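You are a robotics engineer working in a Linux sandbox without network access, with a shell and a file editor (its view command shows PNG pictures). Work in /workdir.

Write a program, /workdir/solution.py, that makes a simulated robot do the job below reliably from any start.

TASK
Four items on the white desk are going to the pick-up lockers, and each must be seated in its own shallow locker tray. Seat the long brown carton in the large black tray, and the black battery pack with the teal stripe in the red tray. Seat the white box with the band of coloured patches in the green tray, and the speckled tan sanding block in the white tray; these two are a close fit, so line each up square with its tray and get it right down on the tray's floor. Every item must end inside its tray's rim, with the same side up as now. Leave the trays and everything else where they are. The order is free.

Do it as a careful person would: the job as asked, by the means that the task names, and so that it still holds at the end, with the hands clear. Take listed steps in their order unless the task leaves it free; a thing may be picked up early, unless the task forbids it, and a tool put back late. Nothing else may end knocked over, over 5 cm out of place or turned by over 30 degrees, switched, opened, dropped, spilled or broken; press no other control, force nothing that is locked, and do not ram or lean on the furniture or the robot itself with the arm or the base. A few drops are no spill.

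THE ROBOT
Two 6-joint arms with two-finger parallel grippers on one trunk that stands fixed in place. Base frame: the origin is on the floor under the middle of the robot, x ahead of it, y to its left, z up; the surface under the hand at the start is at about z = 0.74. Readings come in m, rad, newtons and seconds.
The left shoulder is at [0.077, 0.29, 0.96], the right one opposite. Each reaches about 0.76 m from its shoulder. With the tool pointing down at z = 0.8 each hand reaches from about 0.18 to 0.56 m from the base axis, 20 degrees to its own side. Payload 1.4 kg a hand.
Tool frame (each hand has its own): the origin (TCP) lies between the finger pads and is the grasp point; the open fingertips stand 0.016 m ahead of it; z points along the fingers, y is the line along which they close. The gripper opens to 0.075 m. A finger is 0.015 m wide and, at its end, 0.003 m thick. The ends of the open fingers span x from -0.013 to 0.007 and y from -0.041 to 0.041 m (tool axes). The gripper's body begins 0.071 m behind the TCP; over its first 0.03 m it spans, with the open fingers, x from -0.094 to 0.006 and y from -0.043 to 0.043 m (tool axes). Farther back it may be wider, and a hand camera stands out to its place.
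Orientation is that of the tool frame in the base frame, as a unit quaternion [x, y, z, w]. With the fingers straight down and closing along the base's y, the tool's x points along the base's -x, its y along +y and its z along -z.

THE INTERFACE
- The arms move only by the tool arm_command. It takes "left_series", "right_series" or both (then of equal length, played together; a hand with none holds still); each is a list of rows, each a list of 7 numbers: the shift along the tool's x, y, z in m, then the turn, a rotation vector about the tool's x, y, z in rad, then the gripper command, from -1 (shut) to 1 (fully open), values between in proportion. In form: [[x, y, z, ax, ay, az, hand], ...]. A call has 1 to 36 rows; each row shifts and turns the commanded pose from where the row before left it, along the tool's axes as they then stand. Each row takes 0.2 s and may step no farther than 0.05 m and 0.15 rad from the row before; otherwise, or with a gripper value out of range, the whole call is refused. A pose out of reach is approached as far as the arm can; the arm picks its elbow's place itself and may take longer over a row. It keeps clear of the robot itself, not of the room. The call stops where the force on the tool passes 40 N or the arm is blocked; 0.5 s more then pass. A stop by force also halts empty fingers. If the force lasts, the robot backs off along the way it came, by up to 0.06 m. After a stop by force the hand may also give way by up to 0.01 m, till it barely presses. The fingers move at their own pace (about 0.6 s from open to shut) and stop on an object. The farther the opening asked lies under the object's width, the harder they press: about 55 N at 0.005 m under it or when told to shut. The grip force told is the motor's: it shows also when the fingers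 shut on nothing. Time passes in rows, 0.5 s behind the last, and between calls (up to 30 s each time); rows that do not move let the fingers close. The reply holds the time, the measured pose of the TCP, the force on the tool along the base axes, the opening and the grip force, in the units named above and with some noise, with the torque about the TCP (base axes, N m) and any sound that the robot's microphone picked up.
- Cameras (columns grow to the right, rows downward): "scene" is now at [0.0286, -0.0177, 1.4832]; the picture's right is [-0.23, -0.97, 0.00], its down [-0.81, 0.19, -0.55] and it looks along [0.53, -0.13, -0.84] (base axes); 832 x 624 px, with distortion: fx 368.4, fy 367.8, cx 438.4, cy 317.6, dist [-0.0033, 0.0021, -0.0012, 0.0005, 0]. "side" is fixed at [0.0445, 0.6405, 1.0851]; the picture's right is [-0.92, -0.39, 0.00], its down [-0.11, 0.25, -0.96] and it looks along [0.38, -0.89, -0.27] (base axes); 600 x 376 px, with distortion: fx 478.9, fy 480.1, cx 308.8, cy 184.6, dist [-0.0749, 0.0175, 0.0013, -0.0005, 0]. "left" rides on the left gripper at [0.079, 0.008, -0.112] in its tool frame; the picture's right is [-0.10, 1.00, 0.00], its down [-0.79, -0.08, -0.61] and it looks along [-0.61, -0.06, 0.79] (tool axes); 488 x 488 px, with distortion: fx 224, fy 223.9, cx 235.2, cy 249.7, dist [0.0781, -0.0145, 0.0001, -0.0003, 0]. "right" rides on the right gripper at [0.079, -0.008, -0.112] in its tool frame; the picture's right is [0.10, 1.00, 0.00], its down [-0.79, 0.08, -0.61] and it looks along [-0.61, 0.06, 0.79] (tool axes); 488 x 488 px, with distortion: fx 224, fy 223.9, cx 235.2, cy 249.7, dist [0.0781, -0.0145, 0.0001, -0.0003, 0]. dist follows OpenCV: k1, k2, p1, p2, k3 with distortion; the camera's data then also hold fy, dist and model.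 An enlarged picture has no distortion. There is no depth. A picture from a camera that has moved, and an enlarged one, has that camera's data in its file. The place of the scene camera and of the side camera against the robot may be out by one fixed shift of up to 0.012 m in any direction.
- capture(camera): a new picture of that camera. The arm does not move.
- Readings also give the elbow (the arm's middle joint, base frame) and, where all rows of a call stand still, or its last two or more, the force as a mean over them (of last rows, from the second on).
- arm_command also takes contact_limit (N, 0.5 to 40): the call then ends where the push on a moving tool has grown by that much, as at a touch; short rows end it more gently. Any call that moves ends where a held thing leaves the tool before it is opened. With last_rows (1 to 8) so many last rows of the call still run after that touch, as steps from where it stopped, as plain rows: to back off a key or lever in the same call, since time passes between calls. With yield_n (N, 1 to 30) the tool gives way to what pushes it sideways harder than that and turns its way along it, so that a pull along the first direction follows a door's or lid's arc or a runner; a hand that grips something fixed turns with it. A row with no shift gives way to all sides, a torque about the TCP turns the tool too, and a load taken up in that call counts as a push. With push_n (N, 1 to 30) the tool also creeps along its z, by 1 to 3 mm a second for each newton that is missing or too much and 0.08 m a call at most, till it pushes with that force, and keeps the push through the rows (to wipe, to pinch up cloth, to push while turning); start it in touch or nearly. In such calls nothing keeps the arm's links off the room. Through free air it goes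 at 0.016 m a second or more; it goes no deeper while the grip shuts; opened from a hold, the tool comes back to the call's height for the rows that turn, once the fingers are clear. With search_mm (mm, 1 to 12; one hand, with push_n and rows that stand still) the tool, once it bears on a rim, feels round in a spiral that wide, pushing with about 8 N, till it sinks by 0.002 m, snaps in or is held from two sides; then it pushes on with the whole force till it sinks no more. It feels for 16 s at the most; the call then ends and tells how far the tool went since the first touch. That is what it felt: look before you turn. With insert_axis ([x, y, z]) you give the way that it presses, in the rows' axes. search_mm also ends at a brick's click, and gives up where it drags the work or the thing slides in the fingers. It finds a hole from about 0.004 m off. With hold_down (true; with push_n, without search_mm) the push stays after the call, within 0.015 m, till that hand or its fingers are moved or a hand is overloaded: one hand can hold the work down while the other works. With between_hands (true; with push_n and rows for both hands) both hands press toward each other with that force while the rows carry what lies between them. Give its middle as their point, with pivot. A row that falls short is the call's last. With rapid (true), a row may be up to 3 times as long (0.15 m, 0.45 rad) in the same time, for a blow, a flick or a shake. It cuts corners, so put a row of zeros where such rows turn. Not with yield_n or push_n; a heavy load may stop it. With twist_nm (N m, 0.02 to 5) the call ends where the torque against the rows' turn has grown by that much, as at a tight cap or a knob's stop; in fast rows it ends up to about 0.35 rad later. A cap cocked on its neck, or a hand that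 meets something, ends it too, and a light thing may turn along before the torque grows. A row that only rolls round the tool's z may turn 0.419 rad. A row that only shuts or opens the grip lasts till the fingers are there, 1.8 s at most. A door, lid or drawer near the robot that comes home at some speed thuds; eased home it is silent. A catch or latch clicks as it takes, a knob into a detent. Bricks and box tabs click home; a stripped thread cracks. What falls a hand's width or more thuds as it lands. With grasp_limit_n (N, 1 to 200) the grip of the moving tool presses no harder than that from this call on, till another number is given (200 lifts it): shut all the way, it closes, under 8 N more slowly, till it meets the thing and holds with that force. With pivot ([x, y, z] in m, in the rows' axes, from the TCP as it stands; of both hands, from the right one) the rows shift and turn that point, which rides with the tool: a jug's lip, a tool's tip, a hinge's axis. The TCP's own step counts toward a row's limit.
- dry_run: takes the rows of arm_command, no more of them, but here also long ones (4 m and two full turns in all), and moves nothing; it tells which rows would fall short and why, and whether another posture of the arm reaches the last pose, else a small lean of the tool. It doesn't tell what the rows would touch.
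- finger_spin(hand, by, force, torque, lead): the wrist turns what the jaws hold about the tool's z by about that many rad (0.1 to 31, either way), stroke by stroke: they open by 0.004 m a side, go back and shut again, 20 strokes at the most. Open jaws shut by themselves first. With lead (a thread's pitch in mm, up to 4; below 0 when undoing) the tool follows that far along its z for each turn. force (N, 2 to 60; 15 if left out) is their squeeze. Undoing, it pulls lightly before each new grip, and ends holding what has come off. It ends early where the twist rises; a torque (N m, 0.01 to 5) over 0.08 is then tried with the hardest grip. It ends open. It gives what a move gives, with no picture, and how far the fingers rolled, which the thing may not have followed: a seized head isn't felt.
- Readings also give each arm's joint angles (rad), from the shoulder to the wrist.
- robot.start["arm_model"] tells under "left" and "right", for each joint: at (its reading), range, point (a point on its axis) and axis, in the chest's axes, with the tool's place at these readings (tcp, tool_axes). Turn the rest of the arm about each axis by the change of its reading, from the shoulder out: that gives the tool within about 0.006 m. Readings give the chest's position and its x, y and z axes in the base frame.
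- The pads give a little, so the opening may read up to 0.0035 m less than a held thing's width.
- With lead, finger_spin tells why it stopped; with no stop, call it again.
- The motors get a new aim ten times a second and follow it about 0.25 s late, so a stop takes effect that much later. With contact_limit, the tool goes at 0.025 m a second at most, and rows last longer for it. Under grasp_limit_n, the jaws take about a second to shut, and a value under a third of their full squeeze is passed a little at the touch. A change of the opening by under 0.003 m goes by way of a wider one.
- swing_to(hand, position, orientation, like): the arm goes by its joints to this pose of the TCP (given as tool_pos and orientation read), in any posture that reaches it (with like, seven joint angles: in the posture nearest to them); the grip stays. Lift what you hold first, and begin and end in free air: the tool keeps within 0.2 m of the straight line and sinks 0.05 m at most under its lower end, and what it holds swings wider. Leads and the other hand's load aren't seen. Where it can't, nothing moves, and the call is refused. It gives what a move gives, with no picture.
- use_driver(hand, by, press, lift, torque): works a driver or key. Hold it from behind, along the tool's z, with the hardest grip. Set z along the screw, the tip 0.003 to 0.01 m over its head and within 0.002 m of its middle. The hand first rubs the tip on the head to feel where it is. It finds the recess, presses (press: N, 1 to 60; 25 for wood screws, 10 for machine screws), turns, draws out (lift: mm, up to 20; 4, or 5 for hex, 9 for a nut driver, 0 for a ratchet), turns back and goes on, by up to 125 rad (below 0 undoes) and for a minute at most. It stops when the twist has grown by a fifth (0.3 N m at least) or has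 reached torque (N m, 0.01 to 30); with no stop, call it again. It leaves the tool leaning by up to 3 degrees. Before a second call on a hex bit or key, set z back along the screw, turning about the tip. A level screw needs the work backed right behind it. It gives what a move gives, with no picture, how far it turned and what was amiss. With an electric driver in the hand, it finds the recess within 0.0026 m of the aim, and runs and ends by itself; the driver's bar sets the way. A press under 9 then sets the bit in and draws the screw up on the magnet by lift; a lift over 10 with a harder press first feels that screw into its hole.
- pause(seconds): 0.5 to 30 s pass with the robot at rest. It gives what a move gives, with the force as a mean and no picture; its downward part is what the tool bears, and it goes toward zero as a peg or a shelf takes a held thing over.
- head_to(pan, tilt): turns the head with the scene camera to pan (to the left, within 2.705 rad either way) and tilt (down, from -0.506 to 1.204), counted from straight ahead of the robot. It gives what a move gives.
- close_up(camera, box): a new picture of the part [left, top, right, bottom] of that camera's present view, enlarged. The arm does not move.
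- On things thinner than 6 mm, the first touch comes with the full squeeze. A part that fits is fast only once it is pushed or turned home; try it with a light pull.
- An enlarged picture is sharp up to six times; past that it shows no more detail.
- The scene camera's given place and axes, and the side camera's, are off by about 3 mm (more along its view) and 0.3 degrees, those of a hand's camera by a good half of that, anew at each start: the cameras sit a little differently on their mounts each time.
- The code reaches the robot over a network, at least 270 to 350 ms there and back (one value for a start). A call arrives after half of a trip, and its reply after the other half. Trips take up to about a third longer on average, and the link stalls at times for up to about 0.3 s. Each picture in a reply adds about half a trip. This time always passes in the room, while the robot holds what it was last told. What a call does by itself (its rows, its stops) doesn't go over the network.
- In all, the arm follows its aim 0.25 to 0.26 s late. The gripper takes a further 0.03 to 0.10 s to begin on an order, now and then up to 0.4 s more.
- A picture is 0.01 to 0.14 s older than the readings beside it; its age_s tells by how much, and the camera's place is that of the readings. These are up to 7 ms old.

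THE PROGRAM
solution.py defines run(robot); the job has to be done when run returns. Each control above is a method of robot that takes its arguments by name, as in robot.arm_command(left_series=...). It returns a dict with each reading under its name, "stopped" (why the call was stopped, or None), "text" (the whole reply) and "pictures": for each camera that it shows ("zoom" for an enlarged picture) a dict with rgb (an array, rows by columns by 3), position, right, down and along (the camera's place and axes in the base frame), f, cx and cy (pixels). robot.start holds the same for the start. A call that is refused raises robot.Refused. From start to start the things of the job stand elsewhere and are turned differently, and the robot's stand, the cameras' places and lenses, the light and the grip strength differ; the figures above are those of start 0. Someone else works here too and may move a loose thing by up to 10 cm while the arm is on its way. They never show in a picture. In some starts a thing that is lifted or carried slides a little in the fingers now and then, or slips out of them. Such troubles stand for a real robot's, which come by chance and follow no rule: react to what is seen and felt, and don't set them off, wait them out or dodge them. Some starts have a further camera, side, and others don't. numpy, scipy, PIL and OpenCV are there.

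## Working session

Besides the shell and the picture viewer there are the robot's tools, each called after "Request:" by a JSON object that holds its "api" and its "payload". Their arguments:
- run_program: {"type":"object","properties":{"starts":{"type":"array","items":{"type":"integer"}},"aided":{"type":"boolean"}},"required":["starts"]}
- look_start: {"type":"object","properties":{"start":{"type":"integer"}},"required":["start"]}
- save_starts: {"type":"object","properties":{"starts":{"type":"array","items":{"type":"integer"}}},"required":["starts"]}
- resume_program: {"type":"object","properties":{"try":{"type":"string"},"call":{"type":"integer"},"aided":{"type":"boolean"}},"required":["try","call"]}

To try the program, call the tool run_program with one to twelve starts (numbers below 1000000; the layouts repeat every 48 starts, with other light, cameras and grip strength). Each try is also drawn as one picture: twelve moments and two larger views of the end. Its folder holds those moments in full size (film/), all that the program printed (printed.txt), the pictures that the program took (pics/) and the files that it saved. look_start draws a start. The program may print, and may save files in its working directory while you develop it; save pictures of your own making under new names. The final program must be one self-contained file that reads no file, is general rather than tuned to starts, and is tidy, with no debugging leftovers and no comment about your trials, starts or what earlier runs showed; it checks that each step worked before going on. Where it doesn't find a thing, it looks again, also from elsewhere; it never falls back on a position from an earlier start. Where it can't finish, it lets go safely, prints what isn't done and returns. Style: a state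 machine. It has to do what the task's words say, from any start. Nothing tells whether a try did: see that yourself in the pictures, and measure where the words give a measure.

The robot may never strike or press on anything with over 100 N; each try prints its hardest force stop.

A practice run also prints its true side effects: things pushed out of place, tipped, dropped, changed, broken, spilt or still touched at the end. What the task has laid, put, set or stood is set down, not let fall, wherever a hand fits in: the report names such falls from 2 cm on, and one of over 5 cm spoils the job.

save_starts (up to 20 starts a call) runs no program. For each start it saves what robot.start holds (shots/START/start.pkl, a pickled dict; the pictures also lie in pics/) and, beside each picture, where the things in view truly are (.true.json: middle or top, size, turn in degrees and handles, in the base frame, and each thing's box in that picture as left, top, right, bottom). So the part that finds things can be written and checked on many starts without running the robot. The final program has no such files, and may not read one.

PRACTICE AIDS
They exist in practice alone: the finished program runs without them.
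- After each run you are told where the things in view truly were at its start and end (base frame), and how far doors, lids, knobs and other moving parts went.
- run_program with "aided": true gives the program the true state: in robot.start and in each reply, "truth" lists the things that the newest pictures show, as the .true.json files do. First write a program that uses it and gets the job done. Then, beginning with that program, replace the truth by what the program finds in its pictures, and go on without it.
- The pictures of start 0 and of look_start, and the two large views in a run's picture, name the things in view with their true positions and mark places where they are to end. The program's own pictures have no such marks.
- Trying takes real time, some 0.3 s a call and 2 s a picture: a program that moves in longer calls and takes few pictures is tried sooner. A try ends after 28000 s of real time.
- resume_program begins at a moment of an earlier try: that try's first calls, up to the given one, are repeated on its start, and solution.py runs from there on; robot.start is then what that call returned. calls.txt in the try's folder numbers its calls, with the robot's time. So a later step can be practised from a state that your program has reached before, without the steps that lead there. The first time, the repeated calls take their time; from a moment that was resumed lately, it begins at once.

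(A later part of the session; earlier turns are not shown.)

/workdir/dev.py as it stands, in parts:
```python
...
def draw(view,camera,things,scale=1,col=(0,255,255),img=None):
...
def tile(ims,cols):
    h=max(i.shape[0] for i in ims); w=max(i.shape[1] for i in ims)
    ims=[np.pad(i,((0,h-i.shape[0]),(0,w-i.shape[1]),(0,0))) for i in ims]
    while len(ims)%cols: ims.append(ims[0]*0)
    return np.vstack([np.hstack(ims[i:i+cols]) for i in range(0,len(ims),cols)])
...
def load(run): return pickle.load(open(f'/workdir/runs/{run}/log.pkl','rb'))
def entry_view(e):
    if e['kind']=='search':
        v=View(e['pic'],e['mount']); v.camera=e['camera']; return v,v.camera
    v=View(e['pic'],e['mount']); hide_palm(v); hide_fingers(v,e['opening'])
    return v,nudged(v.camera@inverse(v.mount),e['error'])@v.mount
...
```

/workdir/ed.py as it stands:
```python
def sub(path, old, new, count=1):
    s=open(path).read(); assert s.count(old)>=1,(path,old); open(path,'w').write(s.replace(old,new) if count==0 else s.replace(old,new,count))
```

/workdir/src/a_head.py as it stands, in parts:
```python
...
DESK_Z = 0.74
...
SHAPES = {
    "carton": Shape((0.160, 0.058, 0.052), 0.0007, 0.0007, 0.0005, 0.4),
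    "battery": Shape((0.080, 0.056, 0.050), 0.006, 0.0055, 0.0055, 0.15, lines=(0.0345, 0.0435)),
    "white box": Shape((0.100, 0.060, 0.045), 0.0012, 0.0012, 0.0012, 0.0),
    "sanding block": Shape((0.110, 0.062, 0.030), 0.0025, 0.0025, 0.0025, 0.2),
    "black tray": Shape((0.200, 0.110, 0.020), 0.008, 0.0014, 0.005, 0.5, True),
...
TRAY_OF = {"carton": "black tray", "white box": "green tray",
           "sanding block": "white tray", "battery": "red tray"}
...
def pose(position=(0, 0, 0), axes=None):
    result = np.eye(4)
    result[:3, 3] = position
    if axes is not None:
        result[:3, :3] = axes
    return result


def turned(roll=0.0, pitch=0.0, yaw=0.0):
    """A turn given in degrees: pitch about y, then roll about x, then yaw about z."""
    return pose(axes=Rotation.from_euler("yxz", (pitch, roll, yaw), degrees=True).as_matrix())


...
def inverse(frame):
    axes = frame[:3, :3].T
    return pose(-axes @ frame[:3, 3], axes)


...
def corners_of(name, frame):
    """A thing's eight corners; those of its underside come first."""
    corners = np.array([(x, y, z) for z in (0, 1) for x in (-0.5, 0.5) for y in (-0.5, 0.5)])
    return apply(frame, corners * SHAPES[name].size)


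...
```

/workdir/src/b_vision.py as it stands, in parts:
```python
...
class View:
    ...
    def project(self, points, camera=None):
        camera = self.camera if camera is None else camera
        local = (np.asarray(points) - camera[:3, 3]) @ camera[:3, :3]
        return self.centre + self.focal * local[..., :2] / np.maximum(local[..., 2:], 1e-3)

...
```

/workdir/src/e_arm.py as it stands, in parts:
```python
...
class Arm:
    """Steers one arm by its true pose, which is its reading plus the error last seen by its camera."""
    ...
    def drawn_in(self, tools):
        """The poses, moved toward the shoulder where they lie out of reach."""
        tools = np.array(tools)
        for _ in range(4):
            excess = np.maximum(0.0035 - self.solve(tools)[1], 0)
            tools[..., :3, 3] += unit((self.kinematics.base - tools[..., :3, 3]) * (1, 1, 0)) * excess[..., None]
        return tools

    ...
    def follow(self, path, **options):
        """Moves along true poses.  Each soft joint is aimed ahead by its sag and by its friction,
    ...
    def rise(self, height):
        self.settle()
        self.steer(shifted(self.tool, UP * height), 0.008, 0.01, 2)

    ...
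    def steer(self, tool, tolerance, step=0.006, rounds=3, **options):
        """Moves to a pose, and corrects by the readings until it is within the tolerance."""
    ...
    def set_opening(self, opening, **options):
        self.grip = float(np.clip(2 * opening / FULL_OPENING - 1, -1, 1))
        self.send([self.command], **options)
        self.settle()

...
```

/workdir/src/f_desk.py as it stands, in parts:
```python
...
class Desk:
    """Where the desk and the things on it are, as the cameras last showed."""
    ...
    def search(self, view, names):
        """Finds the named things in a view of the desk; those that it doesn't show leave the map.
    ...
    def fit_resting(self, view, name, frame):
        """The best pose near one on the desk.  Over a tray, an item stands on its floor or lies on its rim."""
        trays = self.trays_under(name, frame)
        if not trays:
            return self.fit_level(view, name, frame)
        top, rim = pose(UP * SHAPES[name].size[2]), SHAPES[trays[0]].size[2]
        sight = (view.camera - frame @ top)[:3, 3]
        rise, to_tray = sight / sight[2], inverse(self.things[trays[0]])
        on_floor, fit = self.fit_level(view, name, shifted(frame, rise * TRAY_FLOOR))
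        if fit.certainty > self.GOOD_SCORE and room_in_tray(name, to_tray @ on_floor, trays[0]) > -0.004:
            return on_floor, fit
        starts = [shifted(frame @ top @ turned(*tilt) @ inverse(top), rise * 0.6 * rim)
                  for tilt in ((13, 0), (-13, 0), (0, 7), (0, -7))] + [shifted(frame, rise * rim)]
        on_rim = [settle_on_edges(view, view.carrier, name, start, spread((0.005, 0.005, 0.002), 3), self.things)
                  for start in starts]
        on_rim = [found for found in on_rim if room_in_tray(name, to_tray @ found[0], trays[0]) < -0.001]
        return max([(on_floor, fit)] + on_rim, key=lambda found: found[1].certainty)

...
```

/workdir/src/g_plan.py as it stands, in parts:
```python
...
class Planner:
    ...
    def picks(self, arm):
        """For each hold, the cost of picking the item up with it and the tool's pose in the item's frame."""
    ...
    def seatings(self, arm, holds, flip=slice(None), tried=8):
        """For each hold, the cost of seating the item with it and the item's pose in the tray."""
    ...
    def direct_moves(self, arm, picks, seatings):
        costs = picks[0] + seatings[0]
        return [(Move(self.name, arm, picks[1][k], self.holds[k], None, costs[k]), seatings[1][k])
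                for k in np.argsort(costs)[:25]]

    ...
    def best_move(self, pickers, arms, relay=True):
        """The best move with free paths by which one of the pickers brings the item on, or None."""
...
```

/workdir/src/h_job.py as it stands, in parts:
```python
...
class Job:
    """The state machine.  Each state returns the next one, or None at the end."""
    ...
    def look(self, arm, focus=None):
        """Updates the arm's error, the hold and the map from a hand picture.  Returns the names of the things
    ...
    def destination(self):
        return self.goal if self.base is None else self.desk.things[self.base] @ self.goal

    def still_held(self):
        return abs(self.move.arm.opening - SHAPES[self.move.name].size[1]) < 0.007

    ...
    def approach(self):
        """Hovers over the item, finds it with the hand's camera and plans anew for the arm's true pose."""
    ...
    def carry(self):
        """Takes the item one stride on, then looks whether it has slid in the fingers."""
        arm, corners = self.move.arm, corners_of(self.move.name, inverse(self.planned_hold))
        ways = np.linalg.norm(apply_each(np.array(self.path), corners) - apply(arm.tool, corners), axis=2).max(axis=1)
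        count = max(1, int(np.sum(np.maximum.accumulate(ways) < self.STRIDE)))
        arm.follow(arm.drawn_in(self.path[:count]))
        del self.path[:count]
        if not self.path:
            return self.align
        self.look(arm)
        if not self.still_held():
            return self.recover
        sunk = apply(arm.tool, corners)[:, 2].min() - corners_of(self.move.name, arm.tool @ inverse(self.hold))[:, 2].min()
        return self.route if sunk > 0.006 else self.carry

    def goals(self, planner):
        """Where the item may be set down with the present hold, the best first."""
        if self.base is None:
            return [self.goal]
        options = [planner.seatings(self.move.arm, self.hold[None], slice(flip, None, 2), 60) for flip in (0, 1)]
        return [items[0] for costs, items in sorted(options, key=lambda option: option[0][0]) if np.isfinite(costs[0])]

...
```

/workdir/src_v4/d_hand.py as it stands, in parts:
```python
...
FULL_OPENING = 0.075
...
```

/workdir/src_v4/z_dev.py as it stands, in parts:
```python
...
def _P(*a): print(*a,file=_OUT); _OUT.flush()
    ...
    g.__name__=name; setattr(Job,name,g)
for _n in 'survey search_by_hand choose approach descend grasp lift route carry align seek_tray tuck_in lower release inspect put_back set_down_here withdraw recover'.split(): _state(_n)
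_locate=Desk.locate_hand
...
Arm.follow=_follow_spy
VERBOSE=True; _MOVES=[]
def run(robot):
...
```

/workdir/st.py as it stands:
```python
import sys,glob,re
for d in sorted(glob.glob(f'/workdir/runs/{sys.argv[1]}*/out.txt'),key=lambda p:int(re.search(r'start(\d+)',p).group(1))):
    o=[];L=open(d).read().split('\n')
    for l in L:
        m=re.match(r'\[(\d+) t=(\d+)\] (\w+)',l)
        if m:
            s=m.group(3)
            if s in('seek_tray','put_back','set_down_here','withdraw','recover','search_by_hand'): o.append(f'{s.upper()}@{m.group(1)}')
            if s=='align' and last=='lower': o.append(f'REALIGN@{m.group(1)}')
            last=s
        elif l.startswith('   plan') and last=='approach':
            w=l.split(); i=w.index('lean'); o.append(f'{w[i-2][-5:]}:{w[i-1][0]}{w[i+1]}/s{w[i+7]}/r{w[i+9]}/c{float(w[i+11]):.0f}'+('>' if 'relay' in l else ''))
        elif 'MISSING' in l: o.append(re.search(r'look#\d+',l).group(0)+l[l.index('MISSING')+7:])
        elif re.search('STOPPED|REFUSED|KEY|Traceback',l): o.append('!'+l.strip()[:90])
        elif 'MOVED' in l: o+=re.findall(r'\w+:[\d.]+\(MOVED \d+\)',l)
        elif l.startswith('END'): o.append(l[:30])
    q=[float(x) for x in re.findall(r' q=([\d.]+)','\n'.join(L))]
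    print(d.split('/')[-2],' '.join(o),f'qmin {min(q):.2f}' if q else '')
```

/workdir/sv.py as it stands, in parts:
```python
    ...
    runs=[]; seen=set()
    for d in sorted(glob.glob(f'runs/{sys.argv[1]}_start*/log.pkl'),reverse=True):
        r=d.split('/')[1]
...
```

```bash
cd /workdir && sed -i 's/to_tray @ found\[0\], trays\[0\]) < -0.001\]/to_tray @ found[0], trays[0]) < 0.004]/' src/f_desk.py && export OMP_NUM_THREADS=1 OPENBLAS_NUM_THREADS=1; python rs2.py '013_start1' | cut -c1-150 | head -20; python sv.py '0*' 1
```

```text
013_start1/44 3s carton:0.77 [-0. -0.  5.] tilt 16
013_start1/45 2s carton:0.77 [ 2. -2.  3.] tilt 16
013_start1/47 3s carton:0.77 [-0. -0.  5.] tilt 16
013_start1/48 2s sanding block:0.65 [ 207. -413.    2.] tilt 16 white tray:NONE
013_start1/49 2s sanding block:0.64 [ 206. -411.    3.] tilt 15 white tray:NONE
013_start1/57 3s carton:0.77 [ 0. -1.  2.] tilt 16 sanding block:0.60 [ 0.  6. -4.] tilt 0 white tray:NONE
013_start1/58 2s sanding block:0.65 [ 208. -413.    2.] tilt 16 white tray:NONE
013_start1/59 2s sanding block:0.65 [ 205. -411.    2.] tilt 15 white tray:NONE
013_start1/68 4s carton:0.78 [ 0. -1.  3.] tilt 16 sanding block:0.60 [ 1.  6. -4.] tilt 0 white tray:NONE
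013_start1/69 2s sanding block:0.64 [ 208. -413.    2.] tilt 17 white tray:NONE
013_start1/70 2s sanding block:0.65 [ 205. -411.    2.] tilt 16 white tray:NONE
013_start1/76 3s carton:0.76 [ 0. -1.  3.] tilt 16 sanding block:0.58 [ 0.  6. -4.] tilt 0 white tray:NONE
013_start1/77 2s sanding block:0.65 [ 208. -413.    1.] tilt 16 white tray:NONE
013_start1/78 2s sanding block:0.65 [ 205. -411.    2.] tilt 16 white tray:NONE
013_start1/92 4s carton:0.76 [ 0. -0.  4.] tilt 16 sanding block:0.60 [ 1.  6. -4.] tilt 0 white tray:NONE
013_start1/93 2s sanding block:0.64 [ 208. -413.    1.] tilt 16 white tray:NONE
013_start1/94 2s sanding block:0.63 [ 206. -410.    2.] tilt 15 white tray:NONE
013_start1/96 3s carton:0.76 [ 0. -1.  3.] tilt 16 sanding block:0.60 [ 1.  6. -4.] tilt 0 white tray:NONE
013_start1/97 1s white tray:NONE
013_start1/98 1s white tray:NONE
013_start9/0   caon:0.70 bary:0.76 whox:0.73 sack:0.65 blay:0.57 reay:0.69 gray:0.68 whay:0.62
013_start7/0   caon:0.71 bary:0.75 whox:0.70 sack:0.64(c0.5) blay:0.55 reay:0.60 gray:0.63 whay:0.62
013_start19/0  caon:0.72 bary:0.76 whox:0.72 sack:0.65 blay:0.51 reay:0.65 gray:0.65 whay:0.66
013_start18/0  caon:0.70 bary:0.74 whox:0.70 sack:0.61 blay:0.46 reay:0.67 gray:0.62 whay:0.62
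013_start17/0  caon:0.75 bary:0.76 whox:0.66 sack:0.64 blay:0.56 reay:0.66 gray:0.68 whay:0.73
013_start15/0  caon:0.74 bary:0.68(c0.5) whox:0.64 sack:0.57 blay:0.47 reay:0.66 gray:0.63 whay:0.71
013_start14/0  caon:0.74 bary:0.73 whox:0.69 sack:0.70 blay:0.50 reay:0.64 gray:0.66 whay:0.63
013_start1/0   caon:0.68 bary:0.78 whox:0.66 sack:0.55 blay:0.54 reay:0.63 gray:0.66 whay:0.63
012_start6/0   caon:0.74 bary:0.69 whox:0.74 sack:0.63 blay:0.52 reay:0.59 gray:0.55 whay:0.61
012_start4/0   caon:0.59 bary:0.77 whox:0.72 sack:0.63 blay:0.54 reay:0.67 gray:0.66 whay:0.73
012_start2/0   caon:0.79 bary:0.81 whox:0.71 sack:0.65 blay:0.54 reay:0.69 gray:0.68 whay:0.60
012_start16/0  caon:0.76 bary:0.78 whox:0.74 sack:0.64 blay:0.52 reay:0.65 gray:0.68 whay:0.64
012_start13/0  caon:0.74 bary:0.74 whox:0.64 sack:0.71 blay:0.48 reay:0.62 gray:0.63 whay:0.61
011_start8/0   caon:0.68 bary:0.71 whox:0.77 sack:0.57 blay:0.49 reay:0.61 gray:0.59 whay:0.59
011_start11/0  caon:0.79 bary:0.78 whox:0.68 sack:0.62 blay:0.56 reay:0.66 gray:0.65 whay:0.59
011_start10/0  caon:0.65 bary:0.78 whox:0.70 sack:0.62 blay:0.49 reay:0.58 gray:0.64 whay:0.64
009_start5/0   caon:0.73 bary:0.76 whox:0.76 sack:0.62 blay:0.56 reay:0.65 gray:0.62 whay:0.68
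009_start3/0   caon:0.74 bary:0.70 whox:0.69 sack:0.59 blay:0.57 reay:0.66 gray:0.67 whay:0.65
009_start12/0  caon:0.71 bary:0.68(c0.6) whox:0.72 sack:0.57 blay:0.55 reay:0.62 gray:0.66 whay:0.58
009_start0/0   caon:0.78 bary:0.77 whox:0.75 sack:0.62 blay:0.46 reay:0.64 gray:0.61 whay:0.68
```

```bash
cd /workdir && python - <<'E'
from ed import sub
sub('src/h_job.py','''        arm.follow(arm.drawn_in(self.path[:count]))
        del self.path[:count]
        if not self.path:
''','''        stride = arm.drawn_in(self.path[:count])
        arm.follow(stride)
        del self.path[:count]
        if np.linalg.norm((arm.tool - stride[-1])[:2, 3]) > 0.012:
            return self.back_off
        if not self.path:
''')
sub('src/h_job.py','''    def goals(self, planner):''','''    def back_off(self):
        """Something holds the item back: lifts it clear and looks before going on."""
        self.halts += 1
        self.move.arm.rise(0.02)
        self.look(self.move.arm)
        return self.route if self.still_held() and self.halts < 4 else self.recover

    def goals(self, planner):''')
sub('src/z_dev.py','route carry align','route carry back_off align')
sub('st.py',"'seek_tray',","'seek_tray','back_off',")
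s=open('src/z_dev.py').read()
s=s.replace('''VERBOSE=True;''','''SABOTAGE=True; _done=set(); _align=Job.align
def align(self):
    r=_align(self); m=self.move
    if SABOTAGE and r.__name__ in('lower','tuck_in') and self.base and m.name not in _done:
        _done.add(m.name); rng=np.random.default_rng(int(_S['t']*10)); room=(np.array(SHAPES[self.base].size[:2])-SHAPES[m.name].size[:2])/2
        d=np.zeros(3); k=rng.integers(2); d[k]=(room[k]+rng.uniform(0.003,0.018))*rng.choice([-1,1]); d[2]=SHAPES[self.base].size[2]+0.004; yaw=rng.uniform(-15,15)
        _P('   SABOTAGE',d*1000,yaw); m.arm.steer(self.destination()@pose(d)@turned(yaw=yaw)@self.hold,0.003); m.arm.set_opening(FULL_OPENING); return self.recover
    return r
Job.align=align
VERBOSE=True;''')
open('src/z_dev.py','w').write(s)
E
./build.sh
```

```text
1804 solution.py
```

Request:
{"api": "run_program", "payload": {"starts": [48,50,52,62], "aided": true}}

```text
start 48: the program ran to its end; ended at 984 s after 569 calls; force stops 0; side effects: none; picture: runs/014_start48/film.png
truly, at the start (base frame, m): small carton middle [0.398, -0.114, 0.766], turned 172.0 degrees; scrap tray top [0.372, -0.279, 0.744], turned -177.0 degrees; box of colour swatches middle [0.46, -0.005, 0.762], turned 0.0 degrees; pass tray top [0.32, -0.005, 0.744], turned 0.0 degrees; sanding block middle [0.497, 0.089, 0.755], turned -19.0 degrees; bearing tray top [0.32, 0.095, 0.744], turned 0.0 degrees; battery pack middle [0.627, 0.047, 0.765], turned -83.0 degrees; reject tray top [0.575, -0.229, 0.744], turned 163.0 degrees; bearing tray middle [0.32, 0.095, 0.748], turned 0.0 degrees; scrap tray middle [0.372, -0.279, 0.75], turned -177.0 degrees; pass tray middle [0.32, -0.005, 0.748], turned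 0.0 degrees; printed feather ornament middle [0.417, 0.277, 0.804], turned -30.0 degrees; reject tray middle [0.575, -0.229, 0.748], turned 163.0 degrees; computer mouse middle [0.465, 0.35, 0.763], turned -65.0 degrees; hair spray can cap middle [0.435, 0.45, 0.963], turned -82.0 degrees; hair spray can middle [0.435, 0.45, 0.855], turned -82.0 degrees
truly, at the end (base frame, m): small carton middle [0.371, -0.297, 0.779], turned -169.0 degrees; scrap tray top [0.372, -0.28, 0.744], turned -177.0 degrees; box of colour swatches middle [0.32, -0.002, 0.766], turned 1.0 degrees; pass tray top [0.319, -0.001, 0.744], turned 2.0 degrees; sanding block middle [0.324, 0.097, 0.759], turned -1.0 degrees; bearing tray top [0.322, 0.095, 0.744], turned 0.0 degrees; battery pack middle [0.569, -0.23, 0.769], turned -108.0 degrees; reject tray top [0.574, -0.23, 0.744], turned 162.0 degrees; hair spray can cap middle [0.435, 0.45, 0.963], turned -82.0 degrees; printed feather ornament middle [0.417, 0.277, 0.804], turned -30.0 degrees; hair spray can middle [0.435, 0.45, 0.855], turned -82.0 degrees; left tent flap middle [0.311, -0.627, 1.138], turned to 0.0 degrees (shut 0.0, open 88.0); scrap tray middle [0.372, -0.28, 0.75], turned -177.0 degrees; bearing tray middle [0.322, 0.095, 0.748], turned 0.0 degrees; computer mouse middle [0.465, 0.35, 0.763], turned -65.0 degrees; padded mailer middle [0.511, 0.528, 0.843], turned -38.0 degrees
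truly, parts that move: left tent flap turns from 0 (shut) to 88 (open) degrees: 0 at the start, 0 to 0 on the way, 0 at the end; table lamp switch turns from -19 (shut) to 19 (open) degrees: 19 at the start, 19 to 19 on the way, 19 at the end; computer tower power button slides from 0 (shut) to 3 (open) mm: -0 at the start, -0 to -0 on the way, -0 at the end; left tent hem turns from 0 (shut) to 88 (open) degrees: 0 at the start, 0 to 0 on the way, 0 at the end
Not done: the carton is not seated in the black tray.

start 50: the program ran to its end; ended at 1491 s after 882 calls; force stops 0; side effects: none; picture: runs/014_start50/film.png
truly, at the start (base frame, m): small carton middle [0.418, -0.067, 0.766], turned -15.0 degrees; scrap tray top [0.435, -0.225, 0.744], turned -2.0 degrees; box of colour swatches middle [0.559, 0.005, 0.762], turned -90.0 degrees; pass tray top [0.37, 0.045, 0.744], turned 0.0 degrees; sanding block middle [0.582, 0.131, 0.755], turned 8.0 degrees; bearing tray top [0.357, 0.153, 0.744], turned 178.0 degrees; battery pack middle [0.694, 0.029, 0.765], turned -47.0 degrees; reject tray top [0.679, -0.084, 0.744], turned -9.0 degrees; scrap tray middle [0.435, -0.225, 0.75], turned -2.0 degrees; bearing tray middle [0.357, 0.153, 0.748], turned 178.0 degrees; pass tray middle [0.37, 0.045, 0.748], turned 0.0 degrees; printed feather ornament middle [0.467, 0.327, 0.804], turned -30.0 degrees; reject tray middle [0.679, -0.084, 0.748], turned -9.0 degrees; computer mouse middle [0.515, 0.4, 0.763], turned -65.0 degrees; hair spray can cap middle [0.485, 0.5, 0.963], turned -82.0 degrees; hair spray can middle [0.485, 0.5, 0.855], turned -82.0 degrees
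truly, at the end (base frame, m): small carton middle [0.426, -0.223, 0.77], turned -9.0 degrees; scrap tray top [0.435, -0.226, 0.744], turned -2.0 degrees; box of colour swatches middle [0.369, 0.046, 0.766], turned 180.0 degrees; pass tray top [0.37, 0.045, 0.744], turned 0.0 degrees; sanding block middle [0.356, 0.153, 0.759], turned -1.0 degrees; bearing tray top [0.357, 0.153, 0.744], turned 178.0 degrees; battery pack middle [0.681, -0.06, 0.776], turned -114.0 degrees; reject tray top [0.68, -0.076, 0.744], turned -12.0 degrees; left tent flap middle [0.361, -0.577, 1.138], turned to 0.0 degrees (shut 0.0, open 88.0); hair spray can cap middle [0.485, 0.5, 0.963], turned -82.0 degrees; printed feather ornament middle [0.467, 0.327, 0.804], turned -30.0 degrees; left tent left zip middle [0.351, -0.358, 1.413], slid to 0.0 (shut 0.0, open 0.637); scrap tray middle [0.435, -0.226, 0.75], turned -2.0 degrees; bearing tray middle [0.357, 0.153, 0.748], turned 178.0 degrees; hair spray can middle [0.485, 0.5, 0.855], turned -82.0 degrees; left tent hem middle [0.361, -0.578, 0.78], turned to 0.0 degrees (shut 0.0, open 88.0)
truly, parts that move: left tent hem turns from 0 (shut) to 88 (open) degrees: 0 at the start, 0 to 0 on the way, 0 at the end; left tent flap turns from 0 (shut) to 88 (open) degrees: 0 at the start, 0 to 0 on the way, 0 at the end; table lamp switch turns from -19 (shut) to 19 (open) degrees: 19 at the start, 19 to 19 on the way, 19 at the end; left tent left zip slides from 0 (shut) to 637 (open) mm: 0 at the start, 0 to 0 on the way, 0 at the end
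Not done: the white box is not seated in the green tray.
Not done: the battery is not seated in the red tray.

start 52: the program ran to its end; ended at 1009 s after 619 calls; force stops 4, the hardest at 40 N; side effects: none; picture: runs/014_start52/film.png
truly, at the start (base frame, m): small carton middle [0.406, -0.128, 0.766], turned -151.0 degrees; scrap tray top [0.42, -0.26, 0.744], turned 0.0 degrees; box of colour swatches middle [0.51, -0.005, 0.762], turned 0.0 degrees; pass tray top [0.37, -0.005, 0.744], turned 0.0 degrees; sanding block middle [0.604, 0.107, 0.755], turned -23.0 degrees; bearing tray top [0.37, 0.115, 0.744], turned 9.0 degrees; battery pack middle [0.64, 0.01, 0.765], turned -90.0 degrees; reject tray top [0.616, -0.124, 0.744], turned 112.0 degrees; bearing tray middle [0.37, 0.115, 0.748], turned 9.0 degrees; pass tray middle [0.37, -0.005, 0.748], turned 0.0 degrees; scrap tray middle [0.42, -0.26, 0.75], turned 0.0 degrees; printed feather ornament middle [0.467, 0.277, 0.804], turned -30.0 degrees; hair spray can cap middle [0.485, 0.45, 0.963], turned -82.0 degrees; reject tray middle [0.616, -0.124, 0.748], turned 112.0 degrees; computer mouse middle [0.515, 0.35, 0.763], turned -65.0 degrees; hair spray can middle [0.485, 0.45, 0.855], turned -82.0 degrees
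truly, at the end (base frame, m): small carton middle [0.42, -0.262, 0.77], turned 180.0 degrees; scrap tray top [0.42, -0.26, 0.744], turned 0.0 degrees; box of colour swatches middle [0.368, -0.007, 0.766], turned 1.0 degrees; pass tray top [0.37, -0.007, 0.744], turned 0.0 degrees; sanding block middle [0.372, 0.117, 0.759], turned 10.0 degrees; bearing tray top [0.371, 0.115, 0.744], turned 9.0 degrees; battery pack middle [0.603, -0.114, 0.769], turned -160.0 degrees; reject tray top [0.612, -0.126, 0.744], turned 113.0 degrees; hair spray can cap middle [0.485, 0.45, 0.963], turned -82.0 degrees; printed feather ornament middle [0.467, 0.277, 0.804], turned -30.0 degrees; left tent flap middle [0.361, -0.627, 1.138], turned to 0.0 degrees (shut 0.0, open 88.0); hair spray can middle [0.485, 0.45, 0.855], turned -82.0 degrees; scrap tray middle [0.42, -0.26, 0.75], turned 0.0 degrees; bearing tray middle [0.371, 0.115, 0.748], turned 9.0 degrees; computer mouse middle [0.515, 0.35, 0.763], turned -65.0 degrees
truly, parts that move: left tent flap turns from 0 (shut) to 88 (open) degrees: 0 at the start, 0 to 0 on the way, 0 at the end; table lamp switch turns from -19 (shut) to 19 (open) degrees: 19 at the start, 19 to 19 on the way, 19 at the end; left tent hem turns from 0 (shut) to 88 (open) degrees: 0 at the start, 0 to 0 on the way, 0 at the end
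All four items are seated.

start 62: the program ran to its end; ended at 879 s after 541 calls; force stops 0; side effects: none; picture: runs/014_start62/film.png
truly, at the start (base frame, m): small carton middle [0.391, -0.107, 0.766], turned -3.0 degrees; scrap tray top [0.45, -0.233, 0.744], turned 3.0 degrees; box of colour swatches middle [0.512, 0.061, 0.762], turned -3.0 degrees; pass tray top [0.37, 0.045, 0.744], turned 0.0 degrees; sanding block middle [0.618, 0.159, 0.755], turned -19.0 degrees; bearing tray top [0.37, 0.145, 0.744], turned 0.0 degrees; battery pack middle [0.668, 0.058, 0.765], turned -97.0 degrees; reject tray top [0.657, -0.06, 0.744], turned -56.0 degrees; bearing tray middle [0.37, 0.145, 0.748], turned 0.0 degrees; left tent flap middle [0.361, -0.577, 1.138], turned to 0.0 degrees (shut 0.0, open 88.0); printed feather ornament middle [0.467, 0.327, 0.804], turned -30.0 degrees; pass tray middle [0.37, 0.045, 0.748], turned 0.0 degrees; left tent hem middle [0.361, -0.578, 0.78], turned to 0.0 degrees (shut 0.0, open 88.0); computer mouse middle [0.515, 0.4, 0.763], turned -65.0 degrees; hair spray can cap middle [0.485, 0.5, 0.963], turned -82.0 degrees; hair spray can middle [0.485, 0.5, 0.855], turned -82.0 degrees
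truly, at the end (base frame, m): small carton middle [0.484, -0.252, 0.779], turned 2.0 degrees; scrap tray top [0.45, -0.233, 0.744], turned 3.0 degrees; box of colour swatches middle [0.37, 0.043, 0.766], turned 0.0 degrees; pass tray top [0.37, 0.045, 0.744], turned 0.0 degrees; sanding block middle [0.372, 0.14, 0.759], turned -1.0 degrees; bearing tray top [0.373, 0.139, 0.744], turned -1.0 degrees; battery pack middle [0.658, -0.059, 0.769], turned -146.0 degrees; reject tray top [0.658, -0.06, 0.744], turned -56.0 degrees; left tent flap middle [0.361, -0.577, 1.138], turned to 0.0 degrees (shut 0.0, open 88.0); hair spray can cap middle [0.485, 0.5, 0.963], turned -82.0 degrees; printed feather ornament middle [0.467, 0.327, 0.804], turned -30.0 degrees; bearing tray middle [0.373, 0.139, 0.748], turned -1.0 degrees; hair spray can middle [0.485, 0.5, 0.855], turned -82.0 degrees; scrap tray middle [0.45, -0.233, 0.75], turned 3.0 degrees; left tent hem middle [0.361, -0.578, 0.78], turned to 0.0 degrees (shut 0.0, open 88.0); computer mouse middle [0.515, 0.4, 0.763], turned -65.0 degrees
truly, parts that move: left tent flap turns from 0 (shut) to 88 (open) degrees: 0 at the start, 0 to 0 on the way, 0 at the end; left tent hem turns from 0 (shut) to 88 (open) degrees: 0 at the start, 0 to 0 on the way, 0 at the end; left tent left zip slides from 0 (shut) to 637 (open) mm: 0 at the start, 0 to 0 on the way, 0 at the end; table lamp switch turns from -19 (shut) to 19 (open) degrees: 19 at the start, 19 to 19 on the way, 19 at the end
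Not done: the carton is not seated in the black tray.
```

```bash
cd /workdir && sed -i "s/elif re.search('STOPPED|REFUSED|KEY|Traceback',l)/elif re.search('STOPPED|REFUSED|KEY|Traceback|SABOTAGE',l)/; s/l.strip()\[:90\]/l.strip()[:60]/" st.py && python st.py 014
```

```text
014_start48 box:l15/s0/r58/c3 !SABOTAGE [ 0.  22.4 20. ] 12.774523732683605 RECOVER@59 WITHDRAW@59 box:l10/s0/r121/c2 block:l15/s0/r80/c2 !SABOTAGE [-9.9  0.  20. ] -2.4593876055393036 RECOVER@177 WITHDRAW@177 block:l10/s0/r184/c3 arton:r5/s0/r124/c4 !SABOTAGE [  0.  -29.9  24. ] 7.860338298187685 RECOVER@282 WITHDRAW@282 ttery:r55/s0/r33/c5 !SABOTAGE [  0.  -18.2  20. ] -7.070177383092039 RECOVER@360 WITHDRAW@360 SEARCH_BY_HAND@378 look#73 {'battery'} WITHDRAW@388 SEARCH_BY_HAND@405 ttery:r30/s0/r59/c14> look#85 {'red tray'} look#86 {'red tray'} look#87 {'red tray'} look#94 {'red tray'} reay:0.60(MOVED 26) ttery:r25/s0/r104/c3 END calls 569 t 983.1 cpu 167. qmin 0.00
014_start50 box:r45/s0/r27/c6 !SABOTAGE [ 0.  13.2 20. ] 9.323054460169477 RECOVER@92 WITHDRAW@92 box:l10/s0/r80/c4 block:l30/s0/r45/c3 !SABOTAGE [ 0.  15.1 20. ] 6.428180020393977 RECOVER@213 WITHDRAW@213 block:l10/s0/r157/c2 arton:r15/s0/r123/c4 !SABOTAGE [-25.5   0.   24. ] 7.765530346996439 RECOVER@341 WITHDRAW@341 SEARCH_BY_HAND@357 look#71 {'black tray'} WITHDRAW@376 caon:0.59(MOVED 12) arton:r45/s10/r297/c18> blay:0.41(MOVED 68) ttery:r55/s0/r17/c9 !SABOTAGE [ 0.  25.2 20. ] -13.516316202711335 RECOVER@541 WITHDRAW@541 SEARCH_BY_HAND@559 arton:r15/s7/r137/c6 look#103 {'battery'} RECOVER@613 WITHDRAW@613 SEARCH_BY_HAND@630 look#113 {'battery'} WITHDRAW@643 caon:0.71(MOVED 23) bary:0.57(MOVED 53) whox:0.51(MOVED 74) look#117 {'battery', 'white box'} WITHDRAW@665 whox:0.49(MOVED 484) look#121 {'white box'} WITHDRAW@687 arton:l55/s0/r41/c15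 look#126 {'black tray'} caon:0.69(MOVED 26) arton:l55/s0/r33/c16 PUT_BACK@836 SET_DOWN_HERE@836 !STOPPED 837 stopped in row 1 (left hand): the force on the t WITHDRAW@842 blay:0.42(MOVED 26) WITHDRAW@865 END calls 882 t 1490.2 cpu 200 qmin 0.03
014_start52 box:r25/s0/r45/c3 !SABOTAGE [-27.5   0.   20. ] 10.723336394116245 RECOVER@61 WITHDRAW@61 box:r20/s0/r128/c2 block:l30/s0/r64/c3 !SABOTAGE [16.8  0.  20. ] -8.95602032703465 RECOVER@182 WITHDRAW@182 block:l10/s0/r163/c2 arton:r15/s0/r162/c2 !SABOTAGE [24.8  0.  24. ] 1.6830074785225477 RECOVER@292 WITHDRAW@292 arton:r10/s0/r160/c2 ttery:l55/s0/r74/c7 !SABOTAGE [ 0.  23.4 20. ] -7.938050948024901 RECOVER@431 WITHDRAW@431 !STOPPED 434 stopped in row 5 (left hand): the force on the t RECOVER@434 WITHDRAW@436 look#83 {'battery'} WITHDRAW@452 ttery:l55/s7/r16/c10 !STOPPED 504 stopped in row 2 (left hand): the force on the t RECOVER@504 PUT_BACK@506 !STOPPED 512 stopped in row 5 (left hand): the force on the t RECOVER@512 PUT_BACK@514 !STOPPED 521 stopped in row 5 (left hand): the force on the t RECOVER@521 SET_DOWN_HERE@523 !STOPPED 524 stopped in row 4 (left hand): the force on the t WITHDRAW@528 ttery:l45/s0/r108/c9 END calls 619 t 1008.7 cpu 83. qmin 0.36
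014_start62 look#1 {'white box'} WITHDRAW@12 whox:0.69(MOVED 99) box:l20/s0/r71/c2 !SABOTAGE [23.3  0.  20. ] 9.728427203158198 RECOVER@70 WITHDRAW@70 box:l10/s0/r173/c2 block:l30/s0/r59/c4 !SABOTAGE [  0.  -13.1  20. ] -5.791291634710543 RECOVER@212 WITHDRAW@212 block:l10/s0/r179/c3 arton:r10/s0/r140/c4 look#52 {'carton'} WITHDRAW@293 caon:0.69(MOVED 70) arton:r15/s0/r104/c5 !SABOTAGE [37.1  0.  24. ] -2.7339320811681738 RECOVER@352 WITHDRAW@352 ttery:l55/s0/r86/c8 !SABOTAGE [ 0.  20.3 20. ] 10.500664836360666 RECOVER@431 WITHDRAW@431 ttery:l55/s0/r35/c7 RECOVER@461 WITHDRAW@462 ttery:l55/s0/r36/c7 END calls 541 t 877.7 cpu 69.1 qmin 0.36
```

```bash
cd /workdir && for s in 48 62; do echo == $s; awk '/SABOTAGE/{c++} c==3' runs/014_start$s/out.txt | grep -v ' mv \|lag ' | cut -c1-200 | head -34; done
```

```text
== 48
   SABOTAGE [  0.  -29.9  24. ] 7.860338298187685
[282 t=449] recover carton
[282 t=449] withdraw carton
[288 t=457] survey 
   search#54 gray:0.51 reay:0.60 blay:0.44 caon:0.76 bary:0.78 sack:0.64 whay:0.76 whox:0.80
   seated ['sanding block', 'white box'] unseen [] hard set()
[291 t=462] choose 
   plan battery right lean 55 along -15 z 34 skew 0 spare 34 cost 5.4 
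[291 t=462] approach battery
   look#55 q=0.63 err [-13.3   8.8   4.1]mm [ 1.  -1.1 -0.1]d bary:0.67/69
   plan battery right lean 55 along -15 z 34 skew 0 spare 33 cost 5.4 
[296 t=495] descend battery
   look#56 q=0.62 err [-12.5   6.5   4. ]mm [ 1.1 -1.   0.2]d bary:0.66/68
   look#57 q=0.60 err [-12.6   6.3   3.5]mm [ 1.  -1.2  0.1]d bary:0.67/40
[313 t=519] grasp battery
   width 0.0559 44.5
[315 t=522] lift battery
   look#58 q=0.00 err [-12.6   6.3   3.5]mm [ 1.  -1.2  0.1]d 
[320 t=527] route battery
   look#59 q=0.00 err [-12.6   6.3   3.5]mm [ 1.  -1.2  0.1]d 
   look#60 q=0.00 err [-12.6   6.3   3.5]mm [ 1.  -1.2  0.1]d 
   look#61 q=0.00 err [-12.6   6.3   3.5]mm [ 1.  -1.2  0.1]d 
   look#62 q=0.42 err [-10.7   7.2   3.4]mm [ 1.2 -1.2 -0.1]d reay:0.47/45
   look#63 q=0.55 err [-11.4   8.    3.7]mm [ 1.  -1.2 -0.1]d reay:0.58/72
[340 t=554] route battery
   look#64 q=0.57 err [-11.    8.3   4.1]mm [ 1.  -1.1  0. ]d reay:0.61/74
   look#65 q=0.58 err [-11.8   8.4   5.4]mm [ 1.3 -1.2  0.1]d reay:0.61/85
[350 t=569] align battery
   look#66 q=0.56 err [-11.4   8.5   5.5]mm [ 0.9 -1.4 -0. ]d reay:0.60/74
   look#67 q=0.53 err [-11.6   6.    5.7]mm [ 1.1 -1.3 -0.1]d reay:0.57/61
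== 62
   SABOTAGE [37.1  0.  24. ] -2.7339320811681738
[352 t=568] recover carton
[352 t=568] withdraw carton
[358 t=576] survey 
   search#63 gray:0.60 reay:0.64 blay:0.51 caon:0.74 bary:0.77 sack:0.60 whay:0.72 whox:0.79
   seated ['sanding block', 'white box'] unseen [] hard set()
[361 t=583] choose 
   plan battery left lean 55 along -30 z 34 skew 0 spare 82 cost 7.5 
[361 t=583] approach battery
   look#64 q=0.57 err [  2.3  -0.6 -13.4]mm [4.3 2.6 0.1]d reay:0.56/61 bary:0.63/69
   plan battery left lean 55 along -30 z 34 skew 0 spare 86 cost 7.5 
[366 t=601] descend battery
   look#65 q=0.61 err [  1.4  -2.8 -13. ]mm [4.3 2.8 0.2]d reay:0.61/61 bary:0.66/69
   look#66 q=0.66 err [  1.5  -1.8 -13.6]mm [4.3 2.5 0.6]d reay:0.68/60 bary:0.71/44
[381 t=622] grasp battery
   width 0.0558 50.3
[383 t=626] lift battery
   look#67 q=0.64 err [  1.5  -3.2 -16.6]mm [4.3 2.6 0.4]d reay:0.69/62
[388 t=632] route battery
   look#68 q=0.55 err [ -5.2   0.5 -11.5]mm [4.8 3.1 0.1]d reay:0.58/83
   look#69 q=0.58 err [ -2.6  -1.8 -13.8]mm [4.9 2.5 0.7]d reay:0.61/84
   look#70 q=0.59 err [  0.7  -2.5 -16.1]mm [4.3 2.7 0.2]d reay:0.63/89
   look#71 q=0.57 err [  1.5  -0.8 -17.8]mm [4.3 2.4 0.6]d reay:0.61/86
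   look#72 q=0.58 err [  2.6   0.6 -18. ]mm [4.1 2.4 0.7]d reay:0.62/77
   look#73 q=0.57 err [  4.    0.4 -17.9]mm [3.8 1.8 0.9]d reay:0.59/75 caon:0.76/8
[415 t=669] align battery
   look#74 q=0.55 err [  4.5   0.9 -17.7]mm [3.9 1.8 0.8]d reay:0.60/67 blay:0.45/17 caon:0.64/14
   look#75 q=0.56 err [  4.1   0.9 -19.5]mm [3.8 1.6 0.6]d reay:0.57/64 blay:0.49/11 caon:0.73/14
```

```bash
cd /workdir && cat > p3.py <<'E'
from dev import *
import sys
np.set_printoptions(precision=1)
class R: pass
run,i,n=sys.argv[1],int(sys.argv[2]),sys.argv[3]
L=load(run); e=L[i]
r=R(); r.start=pickle.load(open(f'shots/{int(run.split("start")[1])%48}/start.pkl','rb')); arms=[Arm(r,h) for h in('left','right')]
for a in arms:
    for x in L[:i]:
        if x['kind']=='look' and x['side']==a.side: a.error=x['error']
d=Desk(); d.corner=e['corner']; d.things=dict(e['things']); P=Planner(d,n)
print(d.things[n][:3,3]*1000,np.degrees(Rotation.from_matrix(d.things[n][:3,:3]).as_euler('xyz')),(corners_of(n,d.things[n])[:4,2]-DESK_Z)*1000)
for a in arms:
    pk=P.picks(a); st=P.seatings(a,P.holds); print(a.side,'picks',np.isfinite(pk[0]).sum(),pk[0].min(),'seats',np.isfinite(st[0]).sum(),'both',(pk[0]+st[0]).min())
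    for m,g in P.direct_moves(a,pk,st)[:3]:
        tool=d.things[n]@m.pick; print('  ',m.cost,P.approach(a,tool) is not None,P.carry(a,m.hold,tool@inverse(m.hold),g) is not None)
m=P.best_move(arms,arms); print(m and (m.arm.side,m.cost,m.spot))
E
python p3.py 014_start48 54 carton; python p3.py 014_start62 63 carton
python - <<'E'
import os; os.chdir('/workdir')
import sys; sys.path.insert(0,'.')
from dev import *
ims=[]
def crop(run,i,name):
    e=load(run)[i]; v,c=entry_view(e); im=draw(v,c,e['things'],scale=1.5)
    p=v.project(e['things'][TRAY_OF[name]][:3,3],c)*1.5; x,y=int(p[0]),int(p[1]); im=np.pad(im,((200,200),(200,200),(0,0)))[y:y+360,x+20:x+380].copy(); cv2.putText(im,f'{run[-2:]}/{i}',(5,20),0,0.7,(0,0,255),2); ims.append(im)
import re
for s in(48,50,52,62):
    txt=open(f'runs/014_start{s}/out.txt').read().split('SABOTAGE')[1:]
    for t,n in zip(txt,('white box','sanding block','carton','battery')):
        if n in('carton','battery'): crop(f'014_start{s}',int(re.search(r'search#(\d+)',t).group(1)),n)
cv2.imwrite('v/a.png',tile(ims,4))
E
```

```text
[ 365.4 -301.   755.6] [-21.2  -0.1  11.3] [26.   5.  26.3  5.2]
left picks 234 10.395465677351424 seats 105 both 25.757516625278903
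   25.757516625278903 False False
   26.073026793466966 False False
   26.98021776737103 False False
right picks 196 3.3697785687672783 seats 272 both 5.9863705796716475
   5.9863705796716475 True False
   6.236215944062569 True False
   6.331112319921591 True False
None
[ 491.3 -253.8  752.1] [-0.1 -7.1  1.5] [ 2.2  2.2 22.  21.9]
left picks 0 inf seats 153 both inf
   inf True True
   inf True True
   inf True True
right picks 0 inf seats 255 both inf
   inf False False
   inf False False
   inf False False
NoneTraceback (most recent call last):
  File "<stdin>", line 12, in <module>
  File "<stdin>", line 7, in crop
KeyError: 'red tray'
```

View /workdir/v/a.png

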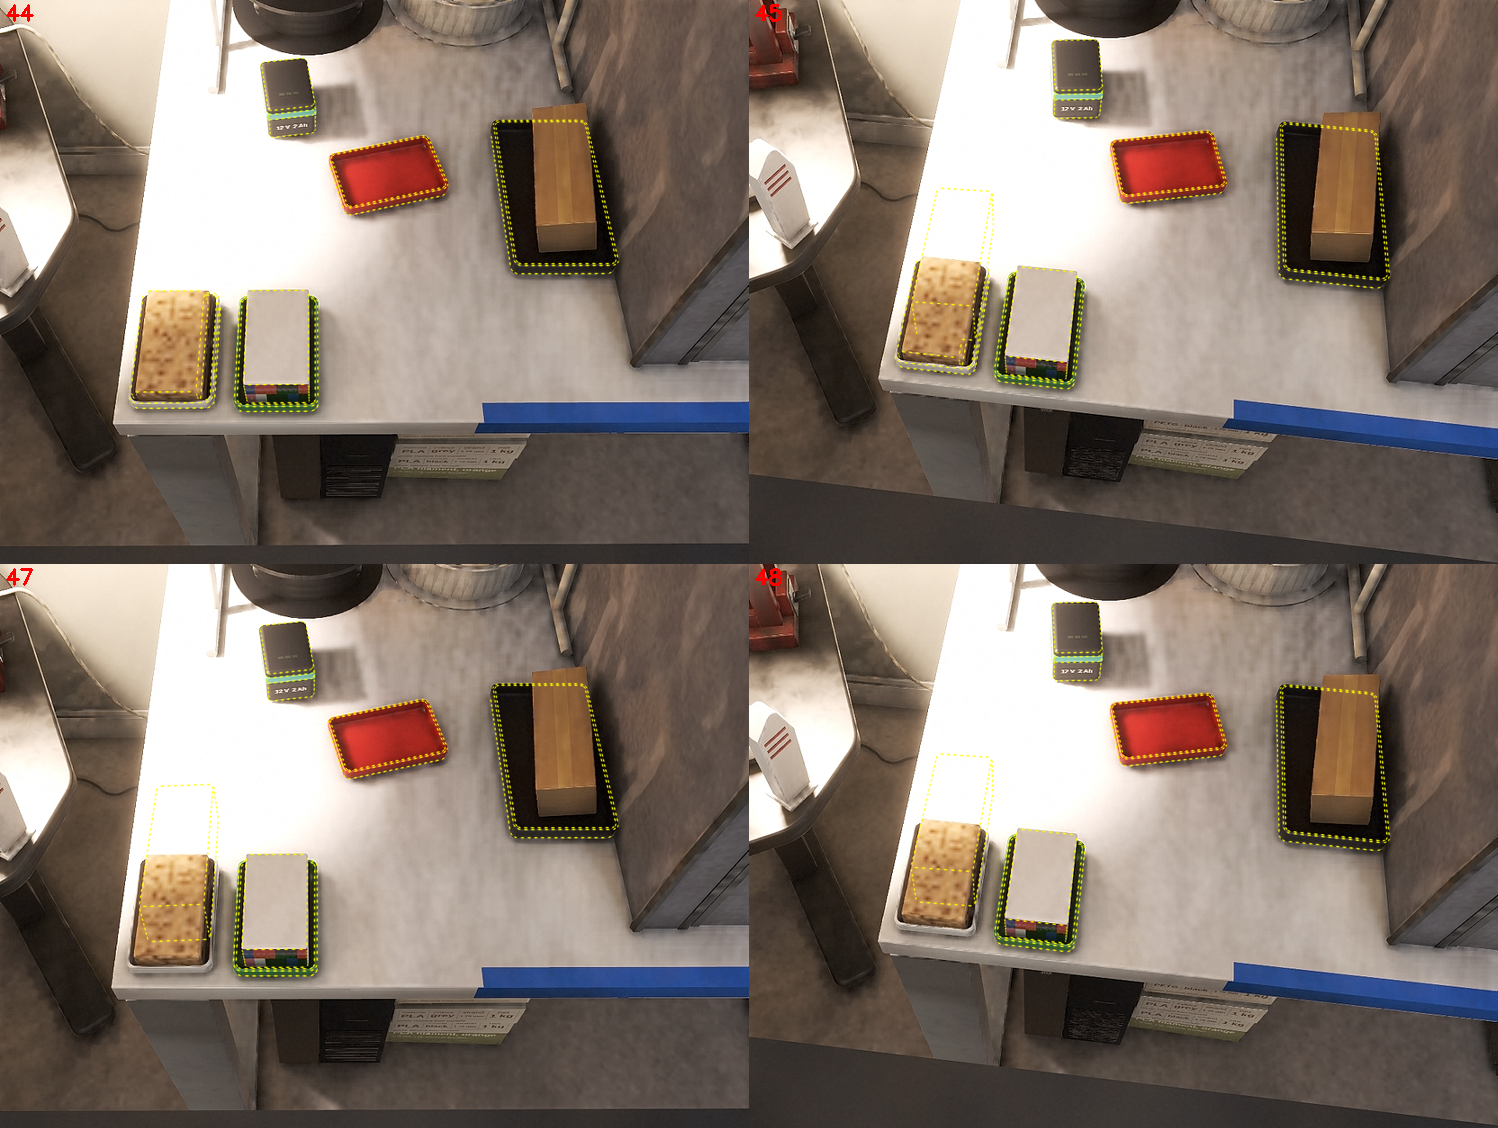

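```bash
cd /workdir && cat > cr.py <<'E'
from dev import *
import re,sys
ims=[]
def crop(run,i,name):
    e=load(run)[i]; v,c=entry_view(e); v.rgb=255*(v.rgb/255)**.75; im=draw(v,c,e['things'],scale=1.8)
    p=v.project(e['before'][TRAY_OF[name]][:3,3],c)*1.8; x,y=int(p[0]),int(p[1]); im=np.pad(im,((200,200),(200,200),(0,0)))[y:y+360,x+20:x+380].copy(); cv2.putText(im,f'{run[-2:]}/{i}',(5,20),0,0.7,(0,0,255),2); ims.append(im)
for d in sorted(glob.glob(f'runs/{sys.argv[1]}_start*')):
    txt=open(d+'/out.txt').read().split('SABOTAGE')[1:]
    for t in txt:
        n=re.search(r'recover (.*)',t).group(1).strip()
        if n in sys.argv[2].split(','): crop(d.split('/')[1],int(re.search(r'search#(\d+)',t).group(1)),n)
cv2.imwrite('v/a.png',tile(ims,4))
E
python cr.py 014 carton,battery; for s in 48 50 52; do echo == $s; awk '/SABOTAGE/{c++} c==4' runs/014_start$s/out.txt | grep -v ' mv \|lag \|^left_\|^right_' | cut -c1-170 | head -16; done
```

```text
== 48
   SABOTAGE [  0.  -18.2  20. ] -7.070177383092039
[360 t=582] recover battery
[360 t=582] withdraw battery
[369 t=594] survey 
   search#68 gray:0.51 blay:0.42 caon:0.75 sack:0.63 whay:0.75 whox:0.79
   search#69 gray:0.52 blay:0.40 caon:0.60 sack:0.71 whay:0.74 whox:0.73 bary:0.44
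   search#70 gray:0.52 blay:0.43 caon:0.64 sack:0.66 whay:0.73 whox:0.77 bary:0.35
   seated ['sanding block', 'white box'] unseen ['red tray'] hard set()
[378 t=611] search_by_hand battery
   look#71 q=0.00 err [-8.4 18.2  0.1]mm [3.6 3.8 0.1]d 
   search#72 gray:0.00 blay:0.00 caon:0.00 sack:0.00 whay:0.00 whox:0.00 bary:0.00 reay:0.54
[385 t=633] choose 
   plan battery right lean 20 along -30 z 42 skew 7 spare 113 cost 9.9 
[385 t=633] approach battery
   look#73 q=0.56 err [-12.4  11.9   2.6]mm [ 1.1 -0.8 -0.9]d gray:0.62/26 blay:0.73/45 sack:0.77/19 whay:0.84/21 whox:0.68/34 bary:0.22/67 MISSING {'battery'}
[388 t=656] withdraw battery
== 50
   SABOTAGE [ 0.  25.2 20. ] -13.516316202711335
[541 t=857] recover battery
[541 t=857] withdraw battery
[550 t=869] survey 
   search#95 gray:0.51 blay:0.41 caon:0.70 sack:0.61 whay:0.63 whox:0.72
   search#96 gray:0.48 blay:0.38 caon:0.66 sack:0.63 whay:0.61 whox:0.74 bary:0.44
   search#97 gray:0.56 blay:0.38 caon:0.69 sack:0.58 whay:0.59 whox:0.67 bary:0.29
   seated ['sanding block', 'white box'] unseen ['red tray'] hard set()
[559 t=890] search_by_hand battery
   look#98 q=0.64 err [-4.8 -6.7 -5.5]mm [-4.4 -5.5 -0.8]d gray:0.81/16 caon:0.62/9 whox:0.92/11
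   search#99 gray:0.84 blay:0.00 caon:0.56 sack:0.00 whay:0.19 whox:0.92 bary:0.00
   look#100 q=0.48 err [  5.6 -17.5   2.1]mm [ 2.   0.3 -2.9]d blay:0.45/65 caon:0.67/21
   search#101 gray:0.57 blay:0.47 caon:0.66 sack:0.00 whay:0.00 whox:0.00 bary:0.00
[573 t=932] choose 
   plan carton right lean 20 along 0 z 42 skew 7 spare 154 cost 6.5 
[573 t=932] approach carton
== 52
   SABOTAGE [ 0.  23.4 20. ] -7.938050948024901
[431 t=681] recover battery
[431 t=681] withdraw battery
   STOPPED 434 stopped in row 5 (left hand): the force on the tool passed its limit at 40 N (the readings are from after the stop); the commanded pose is now the measured
[434 t=685] recover battery
[436 t=688] withdraw battery
[442 t=696] survey 
   search#81 gray:0.60 blay:0.50 caon:0.67 bary:0.58 sack:0.77 whay:0.72 whox:0.76
   search#82 gray:0.59 blay:0.49 caon:0.65 bary:0.55 sack:0.73 whay:0.68 whox:0.74 reay:0.61
   seated ['carton', 'sanding block', 'white box'] unseen [] hard set()
[448 t=710] choose 
   plan battery left lean 55 along -30 z 34 skew 7 spare 25 cost 9.2 
[448 t=710] approach battery
   look#83 q=0.36 err [  8.6   8.6 -23.1]mm [ 5.1  1.4 -0.8]d blay:0.32/56 caon:0.66/35 bary:0.20/56 reay:0.41/44 MISSING {'battery'}
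[452 t=724] withdraw battery
[458 t=733] survey 
```

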